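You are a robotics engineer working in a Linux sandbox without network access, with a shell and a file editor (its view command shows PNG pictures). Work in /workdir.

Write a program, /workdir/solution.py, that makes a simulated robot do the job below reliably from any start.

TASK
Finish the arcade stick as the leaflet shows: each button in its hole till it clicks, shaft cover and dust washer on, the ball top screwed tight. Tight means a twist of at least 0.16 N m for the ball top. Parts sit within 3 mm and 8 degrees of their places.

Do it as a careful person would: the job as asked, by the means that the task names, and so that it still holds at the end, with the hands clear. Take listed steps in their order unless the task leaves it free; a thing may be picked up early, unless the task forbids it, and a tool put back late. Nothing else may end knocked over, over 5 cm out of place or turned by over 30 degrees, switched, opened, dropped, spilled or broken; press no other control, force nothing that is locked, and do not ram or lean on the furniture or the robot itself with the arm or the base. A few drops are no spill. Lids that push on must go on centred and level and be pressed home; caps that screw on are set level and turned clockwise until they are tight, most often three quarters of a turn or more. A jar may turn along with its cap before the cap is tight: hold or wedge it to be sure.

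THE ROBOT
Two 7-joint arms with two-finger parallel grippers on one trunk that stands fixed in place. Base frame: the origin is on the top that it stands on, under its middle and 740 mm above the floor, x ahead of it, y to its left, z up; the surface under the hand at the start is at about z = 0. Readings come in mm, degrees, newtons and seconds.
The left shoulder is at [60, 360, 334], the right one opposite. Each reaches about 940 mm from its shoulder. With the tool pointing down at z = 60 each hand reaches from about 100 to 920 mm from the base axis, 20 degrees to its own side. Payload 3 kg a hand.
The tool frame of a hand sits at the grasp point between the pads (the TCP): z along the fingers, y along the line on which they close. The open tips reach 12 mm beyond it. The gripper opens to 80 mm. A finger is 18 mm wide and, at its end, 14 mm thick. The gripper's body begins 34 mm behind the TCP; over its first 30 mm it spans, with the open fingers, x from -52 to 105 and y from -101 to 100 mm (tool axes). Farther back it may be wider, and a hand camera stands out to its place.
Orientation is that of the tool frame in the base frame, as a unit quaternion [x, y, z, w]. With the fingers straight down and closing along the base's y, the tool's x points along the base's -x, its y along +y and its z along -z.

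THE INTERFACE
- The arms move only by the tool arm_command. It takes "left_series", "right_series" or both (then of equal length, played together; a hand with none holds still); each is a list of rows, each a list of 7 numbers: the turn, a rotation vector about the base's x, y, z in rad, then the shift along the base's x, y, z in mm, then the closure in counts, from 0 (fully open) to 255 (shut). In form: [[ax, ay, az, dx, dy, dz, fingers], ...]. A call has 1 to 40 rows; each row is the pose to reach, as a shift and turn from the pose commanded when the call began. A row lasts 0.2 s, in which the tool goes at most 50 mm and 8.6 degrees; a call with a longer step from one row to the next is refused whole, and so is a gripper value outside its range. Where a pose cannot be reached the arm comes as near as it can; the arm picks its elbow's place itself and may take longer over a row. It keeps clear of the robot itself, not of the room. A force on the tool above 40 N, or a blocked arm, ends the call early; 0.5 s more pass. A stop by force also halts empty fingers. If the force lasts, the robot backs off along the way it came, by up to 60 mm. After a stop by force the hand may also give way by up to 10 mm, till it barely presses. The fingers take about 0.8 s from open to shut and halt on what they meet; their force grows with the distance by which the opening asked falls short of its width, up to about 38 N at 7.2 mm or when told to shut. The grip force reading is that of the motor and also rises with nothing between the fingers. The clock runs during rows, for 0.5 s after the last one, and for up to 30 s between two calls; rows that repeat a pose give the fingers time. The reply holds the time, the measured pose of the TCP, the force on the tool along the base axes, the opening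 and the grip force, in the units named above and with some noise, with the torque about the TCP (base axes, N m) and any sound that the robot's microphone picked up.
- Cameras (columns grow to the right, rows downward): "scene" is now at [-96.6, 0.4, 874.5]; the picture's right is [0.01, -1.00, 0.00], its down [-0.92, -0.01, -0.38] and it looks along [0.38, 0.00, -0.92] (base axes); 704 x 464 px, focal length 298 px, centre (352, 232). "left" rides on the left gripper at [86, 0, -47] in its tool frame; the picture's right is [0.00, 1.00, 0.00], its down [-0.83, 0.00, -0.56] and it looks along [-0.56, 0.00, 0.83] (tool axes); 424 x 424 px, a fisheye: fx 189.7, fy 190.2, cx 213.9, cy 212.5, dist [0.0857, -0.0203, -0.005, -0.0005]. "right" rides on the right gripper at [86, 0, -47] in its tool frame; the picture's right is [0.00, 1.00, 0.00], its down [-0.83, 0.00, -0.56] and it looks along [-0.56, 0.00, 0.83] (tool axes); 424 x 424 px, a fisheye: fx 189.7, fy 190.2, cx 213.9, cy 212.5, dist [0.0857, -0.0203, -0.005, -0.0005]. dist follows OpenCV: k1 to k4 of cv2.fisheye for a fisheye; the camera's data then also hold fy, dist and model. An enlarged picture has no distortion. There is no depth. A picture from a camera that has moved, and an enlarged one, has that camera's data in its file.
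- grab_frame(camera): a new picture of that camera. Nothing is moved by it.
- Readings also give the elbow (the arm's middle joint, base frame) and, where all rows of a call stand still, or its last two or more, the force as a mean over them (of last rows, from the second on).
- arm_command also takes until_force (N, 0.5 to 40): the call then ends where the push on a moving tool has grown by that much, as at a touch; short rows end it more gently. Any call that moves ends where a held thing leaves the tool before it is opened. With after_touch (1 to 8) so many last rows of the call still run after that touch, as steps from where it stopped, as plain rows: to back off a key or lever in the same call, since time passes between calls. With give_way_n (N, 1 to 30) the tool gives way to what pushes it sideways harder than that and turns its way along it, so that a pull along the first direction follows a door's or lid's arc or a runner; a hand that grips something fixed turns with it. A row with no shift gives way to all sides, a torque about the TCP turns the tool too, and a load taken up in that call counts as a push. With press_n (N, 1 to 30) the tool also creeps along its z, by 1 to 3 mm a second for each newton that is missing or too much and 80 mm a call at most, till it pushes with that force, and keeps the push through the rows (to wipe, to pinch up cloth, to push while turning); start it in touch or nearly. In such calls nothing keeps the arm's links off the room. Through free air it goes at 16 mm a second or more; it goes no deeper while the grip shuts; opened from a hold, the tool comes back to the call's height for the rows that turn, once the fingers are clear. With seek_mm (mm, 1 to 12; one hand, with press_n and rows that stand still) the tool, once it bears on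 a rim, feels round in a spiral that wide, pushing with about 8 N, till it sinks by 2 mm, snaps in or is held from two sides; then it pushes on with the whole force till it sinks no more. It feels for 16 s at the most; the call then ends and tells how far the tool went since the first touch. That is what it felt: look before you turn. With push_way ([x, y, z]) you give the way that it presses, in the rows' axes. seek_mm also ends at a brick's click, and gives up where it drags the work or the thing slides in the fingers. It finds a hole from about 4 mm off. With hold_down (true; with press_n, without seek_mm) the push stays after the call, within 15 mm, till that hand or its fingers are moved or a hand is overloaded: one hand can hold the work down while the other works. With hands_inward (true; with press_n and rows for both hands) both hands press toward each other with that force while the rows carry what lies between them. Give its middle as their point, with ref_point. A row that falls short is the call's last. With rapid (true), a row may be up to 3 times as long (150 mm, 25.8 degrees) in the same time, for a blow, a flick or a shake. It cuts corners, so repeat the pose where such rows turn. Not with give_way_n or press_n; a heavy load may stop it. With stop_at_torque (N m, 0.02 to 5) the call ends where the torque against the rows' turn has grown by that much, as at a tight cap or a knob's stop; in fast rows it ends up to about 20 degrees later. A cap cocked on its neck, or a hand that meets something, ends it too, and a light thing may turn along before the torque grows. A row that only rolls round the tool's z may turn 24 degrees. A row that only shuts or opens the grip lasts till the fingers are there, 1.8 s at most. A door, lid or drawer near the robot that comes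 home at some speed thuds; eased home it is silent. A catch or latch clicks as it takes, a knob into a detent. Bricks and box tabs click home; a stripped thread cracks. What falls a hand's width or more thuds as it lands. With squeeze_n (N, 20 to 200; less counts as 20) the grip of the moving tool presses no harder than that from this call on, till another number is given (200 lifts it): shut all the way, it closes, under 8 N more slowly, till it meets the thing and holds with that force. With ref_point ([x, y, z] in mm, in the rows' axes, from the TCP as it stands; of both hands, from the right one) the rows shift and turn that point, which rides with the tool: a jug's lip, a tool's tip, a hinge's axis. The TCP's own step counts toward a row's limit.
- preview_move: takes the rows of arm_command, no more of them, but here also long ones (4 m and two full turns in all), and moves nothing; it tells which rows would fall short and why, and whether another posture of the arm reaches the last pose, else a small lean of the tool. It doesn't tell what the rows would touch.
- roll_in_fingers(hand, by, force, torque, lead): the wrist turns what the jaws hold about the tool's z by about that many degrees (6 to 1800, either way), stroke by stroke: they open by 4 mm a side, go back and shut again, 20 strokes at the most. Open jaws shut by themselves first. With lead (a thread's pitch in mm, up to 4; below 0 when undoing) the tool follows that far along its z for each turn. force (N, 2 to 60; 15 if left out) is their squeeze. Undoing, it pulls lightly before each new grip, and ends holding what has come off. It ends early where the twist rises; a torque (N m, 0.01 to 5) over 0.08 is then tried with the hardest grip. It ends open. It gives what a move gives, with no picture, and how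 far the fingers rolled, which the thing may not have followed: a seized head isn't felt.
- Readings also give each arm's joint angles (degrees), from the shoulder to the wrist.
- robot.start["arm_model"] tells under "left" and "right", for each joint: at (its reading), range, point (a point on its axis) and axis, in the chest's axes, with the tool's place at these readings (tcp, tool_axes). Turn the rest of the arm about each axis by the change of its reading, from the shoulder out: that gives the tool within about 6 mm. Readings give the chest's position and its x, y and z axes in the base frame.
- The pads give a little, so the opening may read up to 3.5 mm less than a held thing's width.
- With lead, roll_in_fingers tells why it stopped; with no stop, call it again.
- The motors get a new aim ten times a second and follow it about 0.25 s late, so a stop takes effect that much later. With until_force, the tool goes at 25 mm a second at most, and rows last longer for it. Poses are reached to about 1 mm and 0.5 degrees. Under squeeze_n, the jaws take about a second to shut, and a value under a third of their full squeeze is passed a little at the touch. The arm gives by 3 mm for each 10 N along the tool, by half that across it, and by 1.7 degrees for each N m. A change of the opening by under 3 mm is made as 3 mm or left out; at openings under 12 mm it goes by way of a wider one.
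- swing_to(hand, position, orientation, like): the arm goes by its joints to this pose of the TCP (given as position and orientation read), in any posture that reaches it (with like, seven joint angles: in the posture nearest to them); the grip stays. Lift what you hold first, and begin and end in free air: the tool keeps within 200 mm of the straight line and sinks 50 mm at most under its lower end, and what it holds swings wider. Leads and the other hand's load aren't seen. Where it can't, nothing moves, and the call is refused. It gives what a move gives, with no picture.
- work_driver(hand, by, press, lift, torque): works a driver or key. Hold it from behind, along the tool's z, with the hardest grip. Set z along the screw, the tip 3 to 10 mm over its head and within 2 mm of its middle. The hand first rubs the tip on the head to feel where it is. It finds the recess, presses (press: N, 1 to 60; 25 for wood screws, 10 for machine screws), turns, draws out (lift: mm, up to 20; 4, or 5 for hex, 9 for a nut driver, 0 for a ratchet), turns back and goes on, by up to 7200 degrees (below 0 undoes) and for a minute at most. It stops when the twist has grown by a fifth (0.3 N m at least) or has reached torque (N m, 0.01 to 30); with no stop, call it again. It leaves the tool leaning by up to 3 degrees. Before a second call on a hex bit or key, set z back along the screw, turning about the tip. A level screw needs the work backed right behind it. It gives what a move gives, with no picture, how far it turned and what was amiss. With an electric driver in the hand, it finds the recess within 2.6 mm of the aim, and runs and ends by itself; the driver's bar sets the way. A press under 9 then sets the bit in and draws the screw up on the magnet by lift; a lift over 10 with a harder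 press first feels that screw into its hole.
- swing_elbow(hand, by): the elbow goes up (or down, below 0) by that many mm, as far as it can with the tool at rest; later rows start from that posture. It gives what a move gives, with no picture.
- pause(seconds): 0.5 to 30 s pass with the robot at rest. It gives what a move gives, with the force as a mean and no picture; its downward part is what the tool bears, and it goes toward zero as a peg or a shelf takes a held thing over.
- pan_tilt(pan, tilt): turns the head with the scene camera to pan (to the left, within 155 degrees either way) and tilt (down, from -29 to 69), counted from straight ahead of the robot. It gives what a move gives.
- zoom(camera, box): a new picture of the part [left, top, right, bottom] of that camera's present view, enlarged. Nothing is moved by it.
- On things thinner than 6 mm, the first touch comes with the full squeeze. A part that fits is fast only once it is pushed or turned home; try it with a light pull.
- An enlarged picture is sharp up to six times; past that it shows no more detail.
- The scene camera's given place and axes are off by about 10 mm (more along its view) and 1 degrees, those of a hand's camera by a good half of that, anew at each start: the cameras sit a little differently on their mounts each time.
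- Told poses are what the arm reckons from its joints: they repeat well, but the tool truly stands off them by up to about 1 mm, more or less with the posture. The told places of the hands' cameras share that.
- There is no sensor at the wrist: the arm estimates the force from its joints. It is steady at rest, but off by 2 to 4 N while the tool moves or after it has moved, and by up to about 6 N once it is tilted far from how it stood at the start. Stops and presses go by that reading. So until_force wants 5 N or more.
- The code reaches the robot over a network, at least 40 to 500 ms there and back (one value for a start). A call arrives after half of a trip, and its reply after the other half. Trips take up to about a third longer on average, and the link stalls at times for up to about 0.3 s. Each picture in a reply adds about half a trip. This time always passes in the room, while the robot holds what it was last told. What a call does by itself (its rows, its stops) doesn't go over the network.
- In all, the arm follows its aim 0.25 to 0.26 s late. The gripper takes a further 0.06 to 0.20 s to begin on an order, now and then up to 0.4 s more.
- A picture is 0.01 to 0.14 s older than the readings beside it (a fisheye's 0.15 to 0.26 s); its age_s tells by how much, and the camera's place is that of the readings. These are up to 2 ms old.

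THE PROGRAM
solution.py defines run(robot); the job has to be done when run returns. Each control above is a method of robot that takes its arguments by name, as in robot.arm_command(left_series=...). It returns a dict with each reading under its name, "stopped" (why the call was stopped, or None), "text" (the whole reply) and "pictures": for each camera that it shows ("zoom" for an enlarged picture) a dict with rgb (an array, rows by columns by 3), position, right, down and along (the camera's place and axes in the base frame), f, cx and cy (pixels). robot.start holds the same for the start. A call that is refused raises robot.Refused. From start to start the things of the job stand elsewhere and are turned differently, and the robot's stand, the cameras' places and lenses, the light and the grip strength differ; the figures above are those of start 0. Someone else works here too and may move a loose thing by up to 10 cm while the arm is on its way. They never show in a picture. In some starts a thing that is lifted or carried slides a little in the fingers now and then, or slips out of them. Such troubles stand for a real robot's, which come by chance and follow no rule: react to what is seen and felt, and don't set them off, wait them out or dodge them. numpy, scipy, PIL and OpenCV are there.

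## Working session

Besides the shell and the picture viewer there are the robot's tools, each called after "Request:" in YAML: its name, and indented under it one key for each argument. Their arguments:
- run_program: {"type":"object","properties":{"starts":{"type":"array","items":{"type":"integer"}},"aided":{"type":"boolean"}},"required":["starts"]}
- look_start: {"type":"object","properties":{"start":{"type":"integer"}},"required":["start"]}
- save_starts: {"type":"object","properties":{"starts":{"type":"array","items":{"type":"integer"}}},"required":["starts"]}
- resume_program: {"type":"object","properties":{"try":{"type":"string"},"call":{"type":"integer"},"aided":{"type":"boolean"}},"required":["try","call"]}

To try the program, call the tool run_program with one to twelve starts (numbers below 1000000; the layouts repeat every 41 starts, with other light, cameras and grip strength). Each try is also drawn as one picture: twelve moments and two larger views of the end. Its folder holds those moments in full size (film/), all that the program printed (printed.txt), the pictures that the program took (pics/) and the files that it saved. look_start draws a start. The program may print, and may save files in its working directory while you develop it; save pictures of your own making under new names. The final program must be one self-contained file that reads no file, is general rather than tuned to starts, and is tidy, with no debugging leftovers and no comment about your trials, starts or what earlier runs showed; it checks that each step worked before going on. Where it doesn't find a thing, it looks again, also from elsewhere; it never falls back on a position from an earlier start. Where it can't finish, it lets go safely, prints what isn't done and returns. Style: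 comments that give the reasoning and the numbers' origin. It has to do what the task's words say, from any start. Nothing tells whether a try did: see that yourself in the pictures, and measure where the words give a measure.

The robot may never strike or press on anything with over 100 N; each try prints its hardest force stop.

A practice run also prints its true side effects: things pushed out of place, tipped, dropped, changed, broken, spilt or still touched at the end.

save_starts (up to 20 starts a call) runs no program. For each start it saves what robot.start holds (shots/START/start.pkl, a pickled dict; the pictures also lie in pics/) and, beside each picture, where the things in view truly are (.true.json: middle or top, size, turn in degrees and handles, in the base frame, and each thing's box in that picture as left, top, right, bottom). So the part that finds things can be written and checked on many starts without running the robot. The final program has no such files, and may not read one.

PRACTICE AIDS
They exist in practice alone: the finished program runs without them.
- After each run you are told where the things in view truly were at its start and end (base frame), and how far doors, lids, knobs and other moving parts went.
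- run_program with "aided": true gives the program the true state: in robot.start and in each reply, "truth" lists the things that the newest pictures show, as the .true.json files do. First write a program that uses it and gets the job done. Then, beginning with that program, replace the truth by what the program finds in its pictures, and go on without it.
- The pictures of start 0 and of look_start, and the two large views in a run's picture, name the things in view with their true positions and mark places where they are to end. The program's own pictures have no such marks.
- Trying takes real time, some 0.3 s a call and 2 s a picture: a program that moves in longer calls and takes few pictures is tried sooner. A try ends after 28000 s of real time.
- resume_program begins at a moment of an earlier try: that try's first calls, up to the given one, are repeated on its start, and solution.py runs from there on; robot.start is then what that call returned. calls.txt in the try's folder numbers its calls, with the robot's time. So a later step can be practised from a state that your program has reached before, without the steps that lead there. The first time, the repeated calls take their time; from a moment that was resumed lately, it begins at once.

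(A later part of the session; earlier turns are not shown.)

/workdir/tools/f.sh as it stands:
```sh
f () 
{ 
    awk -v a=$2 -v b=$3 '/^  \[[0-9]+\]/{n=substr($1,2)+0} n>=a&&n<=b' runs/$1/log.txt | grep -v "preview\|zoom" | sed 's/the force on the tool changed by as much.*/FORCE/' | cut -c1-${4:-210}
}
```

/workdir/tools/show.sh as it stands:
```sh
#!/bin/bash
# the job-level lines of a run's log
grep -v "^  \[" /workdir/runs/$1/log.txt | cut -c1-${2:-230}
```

Request:
run_program:
  starts: [125,128,130,131,132,133,134,135]
  aided: true

```text
start 125: the program ran to its end; ended at 1842 s after 862 calls; force stops 0; side effects: none; picture: runs/046_start125/film.png
truly, at the start (base frame, mm): arcade stick case middle [248.0, 31.0, 45.0], turned 172.0 degrees; shaft cover middle [395.0, -159.0, 14.0], turned 178.0 degrees; dust washer middle [366.0, 284.0, 23.0], turned -118.0 degrees; large blue button middle [115.0, -121.0, 14.0], turned -30.0 degrees; large yellow button middle [163.0, 265.0, 14.0], turned -158.0 degrees; large red button middle [411.0, -235.0, 14.0], turned -172.0 degrees; large green button middle [205.0, -270.0, 14.0], turned 71.0 degrees; large red button middle [342.0, -207.0, 14.0], turned -88.0 degrees; large blue button middle [190.0, -153.0, 14.0], turned 165.0 degrees; small orange button middle [463.0, 75.0, 14.0], turned 31.0 degrees; ball top middle [268.0, 225.0, 16.0], turned 109.0 degrees; hard drive middle [408.0, 367.0, 54.0], turned -90.0 degrees; hard drive middle [408.0, 405.0, 54.0], turned -90.0 degrees; hard drive middle [408.0, 443.0, 54.0], turned -90.0 degrees; hard drive middle [408.0, 481.0, 54.0], turned -90.0 degrees; arcade stick leaflet middle [614.0, 58.0, 133.0], turned -89.0 degrees
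truly, at the end (base frame, mm): arcade stick case middle [248.0, 31.0, 45.0], turned 172.0 degrees; shaft cover middle [383.0, -29.0, 6.0], turned 180.0 degrees; dust washer middle [366.0, 284.0, 23.0], turned -118.0 degrees; large blue button middle [115.0, -121.0, 14.0], turned -30.0 degrees; large yellow button middle [163.0, 265.0, 14.0], turned -158.0 degrees; large red button middle [411.0, -235.0, 14.0], turned -172.0 degrees; large green button middle [205.0, -270.0, 14.0], turned 71.0 degrees; large red button middle [342.0, -207.0, 14.0], turned -88.0 degrees; large blue button middle [190.0, -153.0, 14.0], turned 165.0 degrees; small orange button middle [463.0, 75.0, 14.0], turned 31.0 degrees; ball top middle [268.0, 225.0, 16.0], turned 109.0 degrees; server frame middle [320.0, 685.0, 25.0], turned -90.0 degrees; hard drive middle [408.0, 481.0, 54.0], turned -90.0 degrees; thumb nut middle [334.0, 481.0, 26.0], turned -90.0 degrees; drive spacer middle [465.0, 685.0, 10.0], turned -90.0 degrees; hard drive middle [408.0, 443.0, 54.0], turned -90.0 degrees
[76] Setback: dev drop
[99] Setback: no free way is in reach
[121] Setback: no free way is in reach
[143] Setback: no free way is in reach
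[165] Setback: no free way is in reach
[187] Setback: no free way is in reach
[210] Setback: no shaft cover is at [390. -31.]
[233] Setback: no shaft cover is at [390. -31.]
[309] Setback: no shaft cover is at [474. 484.]
[388] Setback: no shaft cover is at [485. 530.]
[467] Setback: no shaft cover is at [488. 446.]
[539] Setback: no shaft cover is at [317. 278.]
[621] Setback: no free way is in reach
[701] Setback: no free way is in reach
[776] Setback: no free way is in reach
[855] Setback: no free way is in reach
[862] done 0

start 128: the program ran to its end; ended at 677 s after 298 calls; force stops 0; side effects: none; picture: runs/046_start128/film.png
truly, at the start (base frame, mm): arcade stick case middle [320.0, -65.0, 45.0], turned -90.0 degrees; shaft cover middle [189.0, -2.0, 14.0], turned -114.0 degrees; dust washer middle [343.0, 172.0, 23.0], turned -90.0 degrees; large blue button middle [282.0, -255.0, 14.0], turned -14.0 degrees; large yellow button middle [157.0, 252.0, 14.0], turned -13.0 degrees; large red button middle [387.0, -257.0, 14.0], turned 131.0 degrees; large green button middle [449.0, -54.0, 14.0], turned 108.0 degrees; large red button middle [101.0, -160.0, 14.0], turned 45.0 degrees; large blue button middle [366.0, -334.0, 14.0], turned 149.0 degrees; small orange button middle [204.0, 115.0, 14.0], turned -151.0 degrees; ball top middle [195.0, -155.0, 16.0], turned -78.0 degrees; arcade stick leaflet middle [601.0, -24.0, 133.0], turned -90.0 degrees; hard drive middle [408.0, 267.0, 54.0], turned -90.0 degrees; hard drive middle [408.0, 305.0, 54.0], turned -90.0 degrees; hard drive middle [408.0, 343.0, 54.0], turned -90.0 degrees; peg board middle [365.0, 150.0, 13.0], turned -90.0 degrees
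truly, at the end (base frame, mm): arcade stick case middle [318.0, -63.0, 45.0], turned -89.0 degrees; shaft cover middle [309.0, 14.0, 66.0], turned -117.0 degrees; dust washer middle [309.0, 14.0, 53.0], turned -130.0 degrees; large blue button middle [282.0, -255.0, 14.0], turned -14.0 degrees; large yellow button middle [157.0, 252.0, 14.0], turned -13.0 degrees; large red button middle [387.0, -257.0, 14.0], turned 131.0 degrees; large green button middle [449.0, -54.0, 14.0], turned 108.0 degrees; large red button middle [101.0, -160.0, 14.0], turned 45.0 degrees; large blue button middle [366.0, -334.0, 14.0], turned 149.0 degrees; small orange button middle [204.0, 115.0, 14.0], turned -151.0 degrees; ball top middle [309.0, 14.0, 97.0], turned -149.0 degrees; server frame middle [320.0, 585.0, 25.0], turned -90.0 degrees; drive spacer middle [465.0, 585.0, 10.0], turned -90.0 degrees; game server leaflet middle [619.0, 585.0, 133.0], turned -90.0 degrees; card holder middle [340.0, 847.0, 11.0], turned -90.0 degrees
[69] Setback: dev drop
[121] Setback: dev drop
[147] Setback: dev drop
[175] Setback: dev drop
[233] Setback: dev drop
[298] done 3 The arcade stick is finished.

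start 130: the program ran to its end; ended at 829 s after 373 calls; force stops 2, the hardest at 48 N; side effects: none; picture: runs/046_start130/film.png
truly, at the start (base frame, mm): arcade stick case middle [320.0, -65.0, 45.0], turned -90.0 degrees; shaft cover middle [237.0, 176.0, 14.0], turned -133.0 degrees; dust washer middle [358.0, 196.0, 23.0], turned -97.0 degrees; large blue button middle [399.0, -291.0, 14.0], turned -168.0 degrees; large yellow button middle [127.0, -108.0, 14.0], turned -166.0 degrees; large red button middle [147.0, -263.0, 14.0], turned 7.0 degrees; large green button middle [234.0, -255.0, 14.0], turned 43.0 degrees; large red button middle [339.0, -296.0, 14.0], turned -46.0 degrees; large blue button middle [466.0, -110.0, 14.0], turned 106.0 degrees; small orange button middle [192.0, -97.0, 14.0], turned -67.0 degrees; ball top middle [141.0, 20.0, 16.0], turned -59.0 degrees; arcade stick leaflet middle [606.0, -47.0, 133.0], turned -92.0 degrees; hard drive middle [408.0, 267.0, 54.0], turned -90.0 degrees; hard drive middle [408.0, 305.0, 54.0], turned -90.0 degrees; hard drive middle [408.0, 343.0, 54.0], turned -90.0 degrees; peg board middle [377.0, 172.0, 13.0], turned -97.0 degrees
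truly, at the end (base frame, mm): arcade stick case middle [319.0, -65.0, 45.0], turned -90.0 degrees; shaft cover middle [311.0, 13.0, 66.0], turned -120.0 degrees; dust washer middle [311.0, 13.0, 53.0], turned -163.0 degrees; large blue button middle [399.0, -291.0, 14.0], turned -168.0 degrees; large yellow button middle [127.0, -108.0, 14.0], turned -166.0 degrees; large red button middle [147.0, -263.0, 14.0], turned 7.0 degrees; large green button middle [234.0, -255.0, 14.0], turned 43.0 degrees; large red button middle [339.0, -296.0, 14.0], turned -46.0 degrees; large blue button middle [466.0, -110.0, 14.0], turned 106.0 degrees; small orange button middle [192.0, -97.0, 14.0], turned -67.0 degrees; ball top middle [311.0, 13.0, 97.0], turned -169.0 degrees; server frame middle [320.0, 585.0, 25.0], turned -90.0 degrees; drive spacer middle [465.0, 585.0, 10.0], turned -90.0 degrees; game server leaflet middle [619.0, 585.0, 133.0], turned -90.0 degrees; card holder middle [340.0, 847.0, 11.0], turned -90.0 degrees
[68] Setback: the part slipped from the fingers
[124] Setback: dev drop
[147] Setback: dev drop
[168] Setback: the fingers met something
[193] Setback: a move was stopped
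[221] Setback: dev drop
[248] Setback: the fingers met something
[308] Setback: dev drop
[373] done 3 The arcade stick is finished.

start 131: the program ran to its end; ended at 756 s after 341 calls; force stops 0; side effects: none; picture: runs/046_start131/film.png
truly, at the start (base frame, mm): arcade stick case middle [212.0, -98.0, 45.0], turned 4.0 degrees; shaft cover middle [425.0, 203.0, 14.0], turned -140.0 degrees; dust washer middle [293.0, 172.0, 23.0], turned -90.0 degrees; large blue button middle [408.0, 74.0, 14.0], turned -28.0 degrees; large yellow button middle [215.0, 59.0, 14.0], turned -149.0 degrees; large red button middle [417.0, -11.0, 14.0], turned -111.0 degrees; large green button middle [391.0, -317.0, 14.0], turned -148.0 degrees; large red button middle [254.0, -378.0, 14.0], turned 141.0 degrees; large blue button middle [248.0, -304.0, 14.0], turned -40.0 degrees; small orange button middle [128.0, 101.0, 14.0], turned -150.0 degrees; ball top middle [301.0, 49.0, 16.0], turned 52.0 degrees; arcade stick leaflet middle [562.0, -76.0, 133.0], turned -92.0 degrees; hard drive middle [358.0, 267.0, 54.0], turned -90.0 degrees; peg board middle [315.0, 150.0, 13.0], turned -90.0 degrees; hard drive middle [358.0, 305.0, 54.0], turned -90.0 degrees
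truly, at the end (base frame, mm): arcade stick case middle [211.0, -97.0, 45.0], turned 3.0 degrees; shaft cover middle [134.0, -110.0, 66.0], turned 172.0 degrees; dust washer middle [134.0, -109.0, 53.0], turned -47.0 degrees; large blue button middle [408.0, 74.0, 14.0], turned -28.0 degrees; large yellow button middle [215.0, 59.0, 14.0], turned -149.0 degrees; large red button middle [417.0, -11.0, 14.0], turned -111.0 degrees; large green button middle [391.0, -317.0, 14.0], turned -148.0 degrees; large red button middle [254.0, -378.0, 14.0], turned 141.0 degrees; large blue button middle [248.0, -304.0, 14.0], turned -40.0 degrees; small orange button middle [128.0, 101.0, 14.0], turned -150.0 degrees; ball top middle [134.0, -109.0, 97.0], turned 51.0 degrees; server frame middle [270.0, 585.0, 25.0], turned -90.0 degrees; game server leaflet middle [569.0, 585.0, 133.0], turned -90.0 degrees; drive spacer middle [415.0, 585.0, 10.0], turned -90.0 degrees; hard drive middle [358.0, 381.0, 54.0], turned -90.0 degrees
[78] Setback: dev drop
[133] Setback: dev drop
[155] Setback: dev drop
[177] Setback: dev drop
[240] Setback: dev drop
[255] Setback: no ball top is at [302.  49.]
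[316] Setback: the ball top is not in its seat
[341] done 3 The arcade stick is finished.

start 132: the program ran to its end; ended at 2007 s after 1309 calls; force stops 0; side effects: none; picture: runs/046_start132/film.png
truly, at the start (base frame, mm): arcade stick case middle [287.0, 31.0, 45.0], turned 8.0 degrees; shaft cover middle [456.0, 192.0, 14.0], turned -151.0 degrees; dust washer middle [339.0, 243.0, 23.0], turned -87.0 degrees; large blue button middle [240.0, -238.0, 14.0], turned -172.0 degrees; large yellow button middle [182.0, 234.0, 14.0], turned 108.0 degrees; large red button middle [455.0, -335.0, 14.0], turned 158.0 degrees; large green button middle [300.0, -240.0, 14.0], turned 102.0 degrees; large red button middle [366.0, -204.0, 14.0], turned 71.0 degrees; large blue button middle [227.0, -134.0, 14.0], turned -89.0 degrees; small orange button middle [61.0, 81.0, 14.0], turned 122.0 degrees; ball top middle [107.0, 251.0, 16.0], turned 2.0 degrees; hard drive middle [408.0, 431.0, 54.0], turned -90.0 degrees; hard drive middle [408.0, 393.0, 54.0], turned -90.0 degrees; hard drive middle [408.0, 355.0, 54.0], turned -90.0 degrees; hard drive middle [408.0, 317.0, 54.0], turned -90.0 degrees; thumb nut middle [334.0, 431.0, 26.0], turned -90.0 degrees
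truly, at the end (base frame, mm): arcade stick case middle [287.0, 31.0, 45.0], turned 8.0 degrees; shaft cover middle [211.0, 12.0, 66.0], turned -77.0 degrees; dust washer middle [211.0, 12.0, 53.0], turned 87.0 degrees; large blue button middle [240.0, -238.0, 14.0], turned -172.0 degrees; large yellow button middle [182.0, 234.0, 14.0], turned 108.0 degrees; large red button middle [455.0, -335.0, 14.0], turned 158.0 degrees; large green button middle [280.0, -308.0, 14.0], turned 104.0 degrees; large red button middle [366.0, -204.0, 14.0], turned 71.0 degrees; large blue button middle [227.0, -134.0, 14.0], turned -89.0 degrees; small orange button middle [61.0, 81.0, 14.0], turned 122.0 degrees; ball top middle [107.0, 251.0, 16.0], turned 2.0 degrees; server frame middle [320.0, 635.0, 25.0], turned -90.0 degrees; drive spacer middle [465.0, 635.0, 10.0], turned -90.0 degrees; hard drive middle [408.0, 431.0, 54.0], turned -90.0 degrees; game server leaflet middle [619.0, 635.0, 133.0], turned -90.0 degrees; thumb nut middle [334.0, 431.0, 26.0], turned -90.0 degrees
[71] Setback: dev drop
[127] Setback: dev drop
[152] Setback: dev drop
[177] Setback: dev drop
[237] Setback: no ball top is at [108. 251.]
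[252] Setback: no ball top is at [ 365. -203.]
[265] Setback: no ball top is at [ 452. -333.]
[277] Setback: no ball top is at [ 365. -203.]
[388] Setback: a move was stopped
[450] Setback: a move was stopped
[546] Setback: a move was stopped
[606] Setback: no ball top is at [108. 251.]
[655] Setback: no ball top is at [ 453. -334.]
[803] Setback: no ball top is at [104. 248.]
[885] Setback: no ball top is at [ 452. -334.]
[964] Setback: no ball top is at [ 365. -203.]
[1064] Setback: no ball top is at [106. 248.]
[1144] Setback: no ball top is at [469. 675.]
[1223] Setback: no ball top is at [ 365. -203.]
[1303] Setback: no ball top is at [ 453. -335.]
[1309] done 2

start 133: the program ran to its end; ended at 955 s after 388 calls; force stops 0; side effects: none; picture: runs/046_start133/film.png
truly, at the start (base frame, mm): arcade stick case middle [237.0, 87.0, 45.0], turned -161.0 degrees; shaft cover middle [222.0, 350.0, 14.0], turned -141.0 degrees; dust washer middle [317.0, 332.0, 23.0], turned -75.0 degrees; large blue button middle [279.0, -206.0, 14.0], turned -48.0 degrees; large yellow button middle [225.0, 248.0, 14.0], turned -4.0 degrees; large red button middle [164.0, -173.0, 14.0], turned -116.0 degrees; large green button middle [241.0, -85.0, 14.0], turned 56.0 degrees; large red button middle [417.0, -231.0, 14.0], turned -4.0 degrees; large blue button middle [408.0, -102.0, 14.0], turned 149.0 degrees; small orange button middle [437.0, 140.0, 14.0], turned -43.0 degrees; ball top middle [444.0, 284.0, 16.0], turned -103.0 degrees; arcade stick leaflet middle [608.0, 47.0, 133.0], turned -89.0 degrees; hard drive middle [408.0, 455.0, 54.0], turned -90.0 degrees; hard drive middle [408.0, 417.0, 54.0], turned -90.0 degrees; hard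 drive middle [408.0, 493.0, 54.0], turned -90.0 degrees; hard drive middle [408.0, 531.0, 54.0], turned -90.0 degrees
truly, at the end (base frame, mm): arcade stick case middle [238.0, 87.0, 45.0], turned -161.0 degrees; shaft cover middle [309.0, 120.0, 66.0], turned 128.0 degrees; dust washer middle [309.0, 120.0, 53.0], turned -79.0 degrees; large blue button middle [279.0, -206.0, 14.0], turned -48.0 degrees; large yellow button middle [225.0, 248.0, 14.0], turned -4.0 degrees; large red button middle [164.0, -173.0, 14.0], turned -116.0 degrees; large green button middle [241.0, -85.0, 14.0], turned 56.0 degrees; large red button middle [417.0, -231.0, 14.0], turned -4.0 degrees; large blue button middle [408.0, -102.0, 14.0], turned 149.0 degrees; small orange button middle [437.0, 140.0, 14.0], turned -43.0 degrees; ball top middle [309.0, 120.0, 97.0], turned -101.0 degrees; hard drive middle [408.0, 531.0, 54.0], turned -90.0 degrees; thumb nut middle [334.0, 531.0, 26.0], turned -90.0 degrees; hard drive middle [408.0, 493.0, 54.0], turned -90.0 degrees; server frame middle [320.0, 735.0, 25.0], turned -90.0 degrees; large heat sink middle [272.0, 519.0, 35.0], turned -90.0 degrees
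[75] Setback: dev drop
[160] Setback: dev drop
[184] Setback: dev drop
[208] Setback: dev drop
[265] Setback: dev drop
[388] done 3 The arcade stick is finished.

start 134: the program ran to its end; ended at 1257 s after 576 calls; force stops 0; side effects: none; picture: runs/046_start134/film.png
truly, at the start (base frame, mm): arcade stick case middle [312.0, 42.0, 45.0], turned -89.0 degrees; shaft cover middle [105.0, 239.0, 14.0], turned 171.0 degrees; dust washer middle [319.0, 290.0, 23.0], turned -94.0 degrees; large blue button middle [155.0, -21.0, 14.0], turned -171.0 degrees; large yellow button middle [166.0, 197.0, 14.0], turned 122.0 degrees; large red button middle [444.0, -293.0, 14.0], turned -83.0 degrees; large green button middle [400.0, -207.0, 14.0], turned -131.0 degrees; large red button middle [231.0, -192.0, 14.0], turned -178.0 degrees; large blue button middle [167.0, -156.0, 14.0], turned -104.0 degrees; small orange button middle [463.0, -70.0, 14.0], turned 118.0 degrees; ball top middle [444.0, 105.0, 16.0], turned -143.0 degrees; hard drive middle [408.0, 367.0, 54.0], turned -90.0 degrees; hard drive middle [408.0, 405.0, 54.0], turned -90.0 degrees; hard drive middle [408.0, 443.0, 54.0], turned -90.0 degrees; hard drive middle [408.0, 481.0, 54.0], turned -90.0 degrees; arcade stick leaflet middle [604.0, -12.0, 133.0], turned -89.0 degrees
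truly, at the end (base frame, mm): arcade stick case middle [312.0, 42.0, 45.0], turned -89.0 degrees; shaft cover middle [303.0, 120.0, 66.0], turned 172.0 degrees; dust washer middle [303.0, 120.0, 53.0], turned 30.0 degrees; large blue button middle [155.0, -21.0, 14.0], turned -171.0 degrees; large yellow button middle [166.0, 197.0, 14.0], turned 122.0 degrees; large red button middle [444.0, -293.0, 14.0], turned -83.0 degrees; large green button middle [400.0, -207.0, 14.0], turned -131.0 degrees; large red button middle [231.0, -192.0, 14.0], turned -178.0 degrees; large blue button middle [167.0, -156.0, 14.0], turned -104.0 degrees; small orange button middle [463.0, -70.0, 14.0], turned 118.0 degrees; ball top middle [303.0, 120.0, 97.0], turned -53.0 degrees; server frame middle [320.0, 685.0, 25.0], turned -90.0 degrees; hard drive middle [408.0, 481.0, 54.0], turned -90.0 degrees; thumb nut middle [334.0, 481.0, 26.0], turned -90.0 degrees; drive spacer middle [465.0, 685.0, 10.0], turned -90.0 degrees; hard drive middle [408.0, 443.0, 54.0], turned -90.0 degrees
[71] Setback: dev drop
[129] Setback: dev drop
[142] Setback: no dust washer is at [306. 120.]
[191] Setback: the fingers met something
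[218] Setback: dev drop
[243] Setback: the fingers met something
[273] Setback: dev drop
[325] Setback: dev drop
[576] done 3 The arcade stick is finished.

start 135: the program ran to its end; ended at 881 s after 408 calls; force stops 0; side effects: none; picture: runs/046_start135/film.png
truly, at the start (base frame, mm): arcade stick case middle [356.0, 61.0, 45.0], turned -102.0 degrees; shaft cover middle [240.0, 303.0, 14.0], turned 137.0 degrees; dust washer middle [425.0, 330.0, 23.0], turned -100.0 degrees; large blue button middle [338.0, -187.0, 14.0], turned -84.0 degrees; large yellow button middle [344.0, 324.0, 14.0], turned -70.0 degrees; large red button middle [119.0, -24.0, 14.0], turned -168.0 degrees; large green button middle [189.0, 69.0, 14.0], turned 63.0 degrees; large red button middle [422.0, -161.0, 14.0], turned 95.0 degrees; large blue button middle [154.0, -146.0, 14.0], turned 88.0 degrees; small orange button middle [190.0, 8.0, 14.0], turned 112.0 degrees; ball top middle [164.0, 190.0, 16.0], turned -93.0 degrees; hard drive middle [408.0, 455.0, 54.0], turned -90.0 degrees; hard drive middle [408.0, 417.0, 54.0], turned -90.0 degrees; hard drive middle [408.0, 493.0, 54.0], turned -90.0 degrees; hard drive middle [408.0, 531.0, 54.0], turned -90.0 degrees; antenna middle [334.0, 449.0, 47.0], turned -90.0 degrees
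truly, at the end (base frame, mm): arcade stick case middle [355.0, 61.0, 45.0], turned -102.0 degrees; shaft cover middle [363.0, 139.0, 66.0], turned 131.0 degrees; dust washer middle [362.0, 138.0, 53.0], turned -13.0 degrees; large blue button middle [338.0, -187.0, 14.0], turned -84.0 degrees; large yellow button middle [344.0, 324.0, 14.0], turned -70.0 degrees; large red button middle [119.0, -24.0, 14.0], turned -168.0 degrees; large green button middle [189.0, 69.0, 14.0], turned 63.0 degrees; large red button middle [422.0, -161.0, 14.0], turned 95.0 degrees; large blue button middle [154.0, -146.0, 14.0], turned 88.0 degrees; small orange button middle [190.0, 8.0, 14.0], turned 112.0 degrees; ball top middle [363.0, 139.0, 97.0], turned -95.0 degrees; hard drive middle [408.0, 531.0, 54.0], turned -90.0 degrees; thumb nut middle [334.0, 531.0, 26.0], turned -90.0 degrees; hard drive middle [408.0, 493.0, 54.0], turned -90.0 degrees; server frame middle [320.0, 735.0, 25.0], turned -90.0 degrees; large heat sink middle [272.0, 519.0, 35.0], turned -90.0 degrees
[73] Setback: dev drop
[132] Setback: dev drop
[148] Setback: the fingers met something
[165] Setback: the dust washer is not between the fingers
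[178] Setback: no dust washer is at [367. 139.]
[206] Setback: dev drop
[233] Setback: dev drop
[258] Setback: the part slipped from the fingers
[328] Setback: dev drop
[408] done 3 The arcade stick is finished.
```

```bash
cd /workdir; tools/show.sh 046_start132 260 | grep -A3 "LOCATE \[10" | grep -v PROSP | cut -c1-330 | head -30; tools/show.sh 046_start132 400 | grep "EXAMINE ball" | head -2; echo; tools/show.sh 046_start125 230 | sed -n 18,44p; . tools/f.sh; f 046_start125 76 100 250
```

```text
LOCATE [107.76 250.91  14.5 ] 1.13 alone 1.0 [0]
CHOOSE left [107.76 247.48  25.56] yaw -90 pitch 60.0 cost 157.0 best 72.2 crowd 8.4 way [399, 135, 68]
EXAMINE ball top spot off [ 0.76 -0.09 -1.5 ] true tilt 0 | found red button [107.8  249.53  14.3 ] tilt 0.7 off [-258.2   453.53    0.3 ] true tilt 0 [('red', 7, 0.83), ('red', 16, 0.83), ('bal', 7, 0.7), ('bal', 16, 0.7), ('ora', 7, 0.23), ('ora', 16, 0.18)]
--
LOCATE [107.76 250.91  14.5 ] 1.01 alone 1.0 [0]
CHOOSE left [107.76 244.35  20.08] yaw -90 pitch 54.0 cost 213.5 best 72.2 crowd 7.9 way [399, 135, 65]
SOCKET None off [ 0.49 -0.36 -0.76] true tilt 0
--
LOCATE [107.76 250.91  14.5 ] 1.18 alone 1.0 [0]
CHOOSE right [110.32 248.35  24.13] yaw -45 pitch 54.0 cost 172.6 best 72.2 crowd 9.6 way [399, 399, 135, 135, 69]
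SOCKET None off [-0.17 -0.63 -0.68] true tilt 0
--
LOCATE [107.94 251.08  14.5 ] 1.09 alone 1.0 [0]
CHOOSE right [110.5  248.52  24.13] yaw -45 pitch 54.0 cost 232.9 best 72.2 crowd 9.6 way [400, 400, 135, 135, 69]
SOCKET None off [-0.19 -0.48 -0.7 ] true tilt 0
--
LOCATE [107.94 251.08  14.5 ] 1.01 alone 1.0 [0]
CHOOSE left [107.94 244.52  20.08] yaw -90 pitch 54.0 cost 234.3 best 72.2 crowd 8.0 way [400, 135, 65]
EXAMINE ball top spot off [ 0.94  0.08 -1.5 ] true tilt 0 | found red button [107.76 249.62  14.23] tilt 0.1 off [-258.24  453.62    0.23] true tilt 0 [('red', 7, 0.82), ('red', 16, 0.82), ('bal', 7, 0.71), ('bal', 16, 0.7), ('ora', 7, 0.22), ('ora', 16, 0.22)
--
LOCATE [104.43 247.89  14.5 ] 1.29 alone 1.0 [0]
CHOOSE left [104.43 243.92  24.08] yaw -90 pitch 57.0 cost 196.2 best 70.0 crowd 5.7 way [399, 135, 68]
SOCKET None off [ 0.57 -0.59 -0.75] true tilt 0
--
LOCATE [105.53 247.79  14.5 ] 1.24 alone 1.0 [0]
CHOOSE right [108.09 245.23  24.13] yaw -45 pitch 54.0 cost 204.3 best 69.9 crowd 7.9 way [399, 135, 69]
EXAMINE ball top spot off [-1.47 -3.21 -1.5 ] true tilt 0 | found red button [107.46 249.35  14.35] tilt 0.0 off [-258.54  453.35    0.35] true tilt 0 [('red', 7, 0.84), ('red', 16, 0.85), ('bal', 7, 0.74), ('bal', 16, 0.74), ('ora', 7, 0.27), ('ora', 16, 0.2)
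EXAMINE ball top spot off [ 0.76 -0.09 -1.5 ] true tilt 0 | found red button [107.8  249.53  14.3 ] tilt 0.7 off [-258.2   453.53    0.3 ] true tilt 0 [('red', 7, 0.83), ('red', 16, 0.83), ('bal', 7, 0.7), ('bal', 16, 0.7), ('ora', 7, 0.23), ('ora', 16, 0.18)]
EXAMINE ball top spot off [ 257.63 -453.6    -1.5 ] true tilt 0 | found red button [ 367.32 -204.25   14.36] tilt 0.8 off [ 1.32 -0.25  0.36] true tilt 0 [('red', 7, 0.76), ('red', 16, 0.76), ('bal', 7, 0.36), ('bal', 16, 0.37), ('ora', 7, 0.27), ('ora', 16, 0.27)]

CHOOSE left [490.   0. 300.] yaw -180 pitch 0.0 cost 0.0 best 0.0 crowd 0.0 way [399, 300, 300]
LOCATE [389.98 -30.9   13.5 ] 1.47 alone 1.0 [0]
PROSPECTS [326.88  28.52] [0. 0. 0. 0. 0.] [0. 0. 0. 0. 0.]
CHOOSE left [395.17 -30.9   27.  ] yaw -180 pitch -6.0 cost 34.7 best 7.9 crowd 0.0 way [400, 135, 86]
EXAMINE shaft cover spot off [ 6.98 -1.9   7.5 ] true tilt 90 | found shaft cover [384.19 -29.85   6.36] tilt 88.5 off [ 1.19 -0.85  0.36] true tilt 90 [('sha', 7, 0.89), ('sha', 16, 0.89)]
!!! Setback: no free way is in reach
=== STEP 7 shaft cover
SURVEY red(269,224) red(343,-207) red(413,-235) red(465,74) yel(162,263) gre(206,-271) blu(117,-122) blu(191,-154) dus(366,283) sha(485,530) sha(486,404) sha(488,446) board [366.73 282.25  -0.  ]
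CHOOSE left [490.   0. 300.] yaw -180 pitch 0.0 cost 5.0 best 0.0 crowd 0.0 way [399, 300, 300]
LOCATE [389.96 -30.87  13.5 ] 1.58 alone 1.0 [0]
PROSPECTS [326.88  28.52] [0. 0. 0. 0. 0.] [0. 0. 0. 0. 0.]
CHOOSE right [395.04 -32.23  26.77] yaw 165 pitch -9.0 cost 40.6 best 7.9 crowd 0.0 way [400, 135, 86]
EXAMINE shaft cover spot off [ 6.96 -1.87  7.5 ] true tilt 90 | found shaft cover [383.76 -29.08   6.43] tilt 89.7 off [ 0.76 -0.08  0.43] true tilt 90 [('sha', 7, 0.78), ('sha', 16, 0.79)]
!!! Setback: no free way is in reach
=== STEP 7 shaft cover
SURVEY red(269,224) red(343,-207) red(412,-235) red(465,74) yel(162,263) gre(206,-271) blu(117,-122) blu(191,-154) dus(366,283) sha(486,404) sha(488,446) board [366.79 282.26  -0.  ]
CHOOSE left [490.   0. 300.] yaw -180 pitch 0.0 cost 5.0 best 0.0 crowd 0.0 way [400, 300, 300]
LOCATE [389.97 -30.87  13.5 ] 1.82 alone 1.0 [0]
PROSPECTS [326.88  28.52] [0. 0. 0. 0. 0.] [0. 0. 0. 0. 0.]
CHOOSE left [390.41 -30.87  27.58] yaw -180 pitch -12.0 cost 62.1 best 7.9 crowd 0.0 way [400, 135, 86]
EXAMINE shaft cover spot off [ 6.97 -1.87  7.5 ] true tilt 90 | found shaft cover [384.   -29.87   6.38] tilt 89.2 off [ 1.   -0.87  0.38] true tilt 90 [('sha', 7, 0.91), ('sha', 16, 0.91)]
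!!! Setback: no free way is in reach
=== STEP 7 shaft cover
SURVEY red(269,224) red(343,-207) red(412,-235) red(465,74) yel(162,263) gre(206,-271) blu(117,-122) blu(191,-154) dus(366,283) sha(485,530) sha(488,446) board [366.74 282.26  -0.  ]
CHOOSE left [490.   0. 300.] yaw -180 pitch 0.0 cost 10.0 best 0.0 crowd 0.0 way [399, 300, 300]
LOCATE [389.98 -30.92  13.5 ] 1.33 alone 1.0 [0]
PROSPECTS [326.88  28.52] [0. 0. 0. 0. 0.] [0. 0. 0. 0. 0.]
DROPPED [340.5 -10.1 132. ] [([383.0, -29.0, 6.0], 90)]
!!! Setback: dev drop
  [77] 150.1s arm l 1  at [329.5, 659.1, 400.3] f [-0.5, 1.9, 0.6] tz -0.06 w 79.9 
  [78] 151.2s arm r 1  at [340.4, -10.1, 132.0] f [0.3, -1.1, -0.8] tz 0.09 w 20.0 
=== STEP 7 shaft cover
  [80] 154.3s arm r 7  at [340.7, -9.6, 299.9] f [0.8, -0.1, -1.4] tz -0.15 w 20.0 
  [81] 158.8s arm r 18  at [329.8, -660.2, 400.1] f [1.2, 0.3, -1.1] tz -0.16 w 20.0 
  [82] 160.3s arm r 3  at [330.0, -659.1, 400.2] f [0.5, 0.2, -1.1] tz -0.15 w 20.0 
  [83] 163.0s swi r 0 {'hand': 'right', 'position': [329.6596343626199, -659.4873646673899, 400.0], 'like': [-48.0, -28, 0, 136, 0, 72, -28.0], 'orientation': [0.17364817766693036, 0.9848077530122081, 0.0, 0.0]} at [329.7, -659.4, 400.2] f [0.3, -1.0
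SURVEY red(269,224) red(343,-207) red(412,-235) red(465,74) yel(162,263) gre(206,-271) blu(117,-122) blu(191,-154) dus(366,283) sha(485,530) sha(486,404) sha(488,446) board [366.81 282.23  -0.  ]
  [87] 170.6s swi l 0 {'hand': 'left', 'position': [369.00334221622086, 101.29952744688484, 400.0], 'like': [39.93638314696992, -28, 0, 136, 0, 72, -140.0636168530301], 'orientation': [1.0, -1.6081226496766366e-16, 0.0, 0.0]} at [368.4, 100.9, 399.7]
CHOOSE left [490.   0. 300.] yaw -180 pitch 0.0 cost 0.0 best 0.0 crowd 0.0 way [399, 300, 300]
  [89] 173.6s arm l 8  at [490.3, 0.9, 300.0] f [0.8, 1.7, -2.3] tz -0.02 w 79.9 
  [90] 175.1s arm l 3  at [490.2, -0.1, 299.7] f [1.0, 2.2, -2.8] tz -0.05 w 79.9 
  [93] 184.1s arm l 30  at [329.7, 658.9, 400.3] f [0.8, -0.7, -0.2] tz -0.01 w 79.9 
  [94] 185.6s arm l 3  at [329.6, 659.9, 400.0] f [1.4, 1.0, 0.4] tz 0.04 w 79.9 
LOCATE [389.98 -30.9   13.5 ] 1.47 alone 1.0 [0]
PROSPECTS [326.88  28.52] [0. 0. 0. 0. 0.] [0. 0. 0. 0. 0.]
  [95] 190.8s swi l 0 {'hand': 'left', 'position': [323.955169236893, 55.47304120468556, 400.0], 'like': [49.082199697828386, -28, 0, 136, 0, 72, -130.9178003021716], 'orientation': [1.0, 6.123233995736766e-17, 0.0, 0.0]} at [323.9, 55.2, 400.3] f [0
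CHOOSE left [395.17 -30.9   27.  ] yaw -180 pitch -6.0 cost 34.7 best 7.9 crowd 0.0 way [400, 135, 86]
  [97] 194.2s arm l 10  at [398.6, -30.5, 134.6] f [0.2, 0.3, -0.9] tz 0.0 w 23.2 
  [98] 197.3s arm l 5 {'until_force': 12} at [399.1, -31.3, 86.9] f [1.2, 1.6, 1.8] tz 0.06 w 23.2 
EXAMINE shaft cover spot off [ 6.98 -1.9   7.5 ] true tilt 90 | found shaft cover [384.19 -29.85   6.36] tilt 88.5 off [ 1.19 -0.85  0.36] true tilt 90 [('sha', 7, 0.89), ('sha', 16, 0.89)]
!!! Setback: no free way is in reach
  [100] 203.7s arm l 1  at [399.1, -31.2, 87.0] f [1.1, 1.6, 1.7] tz 0.06 w 23.2 
```

```bash
cd /workdir; . tools/f.sh; f 046_start132 376 389 330 | grep -v "^SURVEY"; echo; f 046_start132 436 451 330| grep -v "^SURVEY"; echo; f 046_start132 536 547 330| grep -v "^SURVEY"; ls runs | grep "_start\(9\|50\|91\)$"; tools/show.sh 041_start91 | sed -n '/STEP 9/,$p'
```

```text
  [378] 581.5s swi r 0 {'hand': 'right', 'position': [329.6596343626199, -659.4873646673899, 400.0], 'like': [-48.0, -28, 0, 136, 0, 72, -28.0], 'orientation': [0.17364817766693036, 0.9848077530122081, 0.0, 0.0]} at [329.8, -660.0, 399.9] f [-0.2, 1.2, 0.4] tz -0.05 w 46.2 
  [379] 585.2s swi l 0 {'hand': 'left', 'position': [273.55746348598154, 18.23661724896033, 400.0], 'like': [58.00000000000001, -28, 0, 136, 0, 72, -32.00000000000005], 'orientation': [0.7071067811865479, 0.7071067811865471, 0.0, 0.0]} at [273.8, 18.0, 399.6] f [3.0, 0.8, -0.4] tz -0.15 w 44.1 
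CHOOSE left [107.49 244.08  19.82] yaw -90 pitch 54.0 cost 207.7 best 69.4 crowd 7.8 way [399, 135, 65]
  [381] 588.5s arm l 12  at [107.2, 215.8, 135.4] f [3.0, -0.8, -0.7] tz 0.34 w 44.1 
  [382] 592.1s arm l 6 {'until_force': 12} at [107.7, 216.2, 65.5] f [5.0, 0.9, 0.7] tz 0.63 w 44.1 
SOCKET None off [ 0.75 -0.72 -0.75] true tilt 0
EXAMINE ball top spot off [ 0.76 -0.09 -1.5 ] true tilt 0 | found red button [108.13 249.38  14.39] tilt 0.1 off [-257.87  453.38    0.39] true tilt 0 [('red', 7, 0.82), ('red', 16, 0.82), ('bal', 7, 0.73), ('bal', 16, 0.73), ('ora', 7, 0.23), ('ora', 16, 0.23)]
CHOOSE left [107.75 246.31  23.83] yaw -90 pitch 57.0 cost 190.6 best 83.5 crowd 8.0 way [135, 135, 67]
  [385] 596.3s arm l 3  at [107.5, 216.7, 68.0] f [3.9, 0.3, 1.8] tz 0.37 w 44.1 
  [386] 597.9s arm l 6  at [107.5, 241.3, 51.7] f [5.1, -1.4, 0.2] tz 0.57 w 44.1 left hand out of reach, approached as far as the arm can: row 5 (row 5: the arm would meet the robot's body; short by 6.0 mm and 0.0 degrees)
  [387] 598.8s swi l 0 {'hand': 'left', 'by': 300} at [107.5, 241.3, 51.8] f [5.1, -1.4, 0.1] tz 0.57 w 44.1 left hand out of reach, approached as far as the arm can: row 1
  [388] 599.8s arm l 3  at [107.5, 241.3, 51.8] f [5.2, -1.4, 0.1] tz 0.56 w 44.1 left hand out of reach, approached as far as the arm can: row 2 (row 2: the arm would meet the robot's body; short by 6.0 mm and 0.0 degrees)
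!!! Setback: a move was stopped

CHOOSE right [109.39 247.81  23.95] yaw -45 pitch 54.0 cost 156.5 best 82.8 crowd 9.5 way [135, 135, 69]
  [448] 658.6s arm r 6  at [113.3, 243.8, 52.9] f [-2.2, 0.7, 2.1] tz -0.27 w 46.2 right hand out of reach, approached as far as the arm can: row 5 (row 5: the arm would meet the robot's body; short by 7.0 mm and 0.0 degrees)
  [449] 659.9s swi r 0 {'hand': 'right', 'by': 300} at [113.4, 243.9, 53.1] f [-2.5, 0.9, 1.2] tz -0.27 w 46.2 right hand out of reach, approached as far as the arm can: row 1
  [450] 660.7s arm r 3  at [113.6, 243.8, 53.1] f [-2.5, 0.9, 1.2] tz -0.27 w 46.2 right hand out of reach, approached as far as the arm can: row 1 (row 1: the arm would meet the robot's body; short by 3.0 mm and 0.0 degrees)
!!! Setback: a move was stopped
  [451] 661.5s arm l 1  at [329.6, 659.5, 400.1] f [2.0, 0.5, -1.4] tz -0.01 w 44.1 

CHOOSE right [109.37 247.96  23.93] yaw -45 pitch 54.0 cost 217.2 best 83.4 crowd 9.7 way [135, 135, 69]
  [544] 725.0s arm r 6  at [113.5, 244.0, 53.4] f [-2.6, -0.5, 1.7] tz -0.41 w 46.2 right hand out of reach, approached as far as the arm can: row 4 (row 4: the arm would meet the robot's body; short by 3.0 mm and 0.0 degrees)
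  [545] 726.3s swi r 0 {'hand': 'right', 'by': 300} at [113.7, 243.9, 53.5] f [-3.0, 0.8, 0.8] tz -0.35 w 46.2 right hand out of reach, approached as far as the arm can: row 1
  [546] 727.1s arm r 3  at [113.9, 243.9, 53.3] f [-3.0, 0.8, 0.8] tz -0.37 w 46.2 right hand out of reach, approached as far as the arm can: row 1 (row 1: the arm would meet the robot's body; short by 3.0 mm and 0.0 degrees)
!!! Setback: a move was stopped
  [547] 727.9s arm l 1  at [329.7, 659.4, 400.1] f [2.3, 0.0, -0.9] tz -0.17 w 44.1 
013_start9
020_start9
021_start9
024_start9
025_start9
026_start9
041_start91
=== STEP 9 ball top
SURVEY bal(109,251) bal(465,599) bal(467,647) board [340.56 242.14  -0.  ]
LOCATE [109.26 250.59  15.5 ] 0.96 alone 1.0 [0]
PROSPECTS [211.6   11.58] [2. 2. 2. 2. 2.] [0. 0. 0. 0. 0.]
CHOOSE left [110.97 247.63  25.56] yaw -60 pitch 60.0 cost 87.1 best 70.3 crowd 0.0 way [399, 135, 68]
SOCKET None off [-0.04  0.05 -0.7 ] true tilt 0
EXAMINE ball top spot off [ 2.26 -0.41 -0.5 ] true tilt 0 | found ball top [106.96 251.05  15.3 ] tilt 0.0 off [-0.04  0.05 -0.7 ] true tilt 0 [('bal', 7, 0.7), ('bal', 16, 0.7)]
CHOOSE left [108.68 248.08  25.37] yaw -60 pitch 60.0 cost 84.8 best 68.1 crowd 0.3 way [135, 135, 67]
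CHOOSE left [ 431.22 -163.55   26.03] yaw -150 pitch 60.0 cost 6.6 best 6.6 crowd 0.0 way [135, 135, 56]
=== STEP 9 ball top
SURVEY bal(433,-164) bal(465,599) bal(467,647) board [340.56 242.14  -0.  ]
LOCATE [ 433.23 -163.62   15.5 ] 1.16 alone 1.0 [0]
PROSPECTS [211.6   11.58] [2. 2. 2. 2. 2.] [0. 0. 0. 0. 0.]
CHOOSE right [ 433.23 -163.62   18.5 ] yaw -15 pitch 0.0 cost 5.2 best 5.2 crowd 0.0 way [399, 135, 78]
SOCKET None off [ 0.23 -0.7  -0.77] true tilt 0
EXAMINE ball top spot off [ 0.23 -0.62 -0.5 ] true tilt 0 | found ball top [ 433.23 -163.7    15.23] tilt 0.0 off [ 0.23 -0.7  -0.77] true tilt 0 [('bal', 7, 0.85), ('bal', 16, 0.85)]
CHOOSE right [ 433.23 -163.7    18.23] yaw -15 pitch 0.0 cost 2.4 best 2.4 crowd 0.0 way [135, 135, 78]
SOCKET (array([-0.01, -0.87,  0.49]), 60.9) off [0.12 1.19 0.09] true tilt 60
INSPECTED [ 0.02  0.01 -1.  ] 1.2
CHOOSE right [211.43  11.52 100.84] yaw 90 pitch 0.0 cost 6.7 best 6.7 crowd 0.0 way [219, 219, 129, 129, 129]
HELD [-0.6  -0.26  3.11] axis [ 0.02  0.01 -1.  ] support 0.8 off [ 0.98  0.7  -1.31] true tilt 1
CASE [287.68  29.55  52.5 ] 7.55 moved [-0.18 -0.23  0.  ] support 0.69
CASE [286.86  28.64  52.5 ] 7.63 moved [-0.82 -0.91 -0.  ] support 0.73
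SEATED ball top -0.94 off [-0.39 -0.64 -0.5 ] true tilt 0
!!! The arcade stick is finished.
CPU 80.733441357
```

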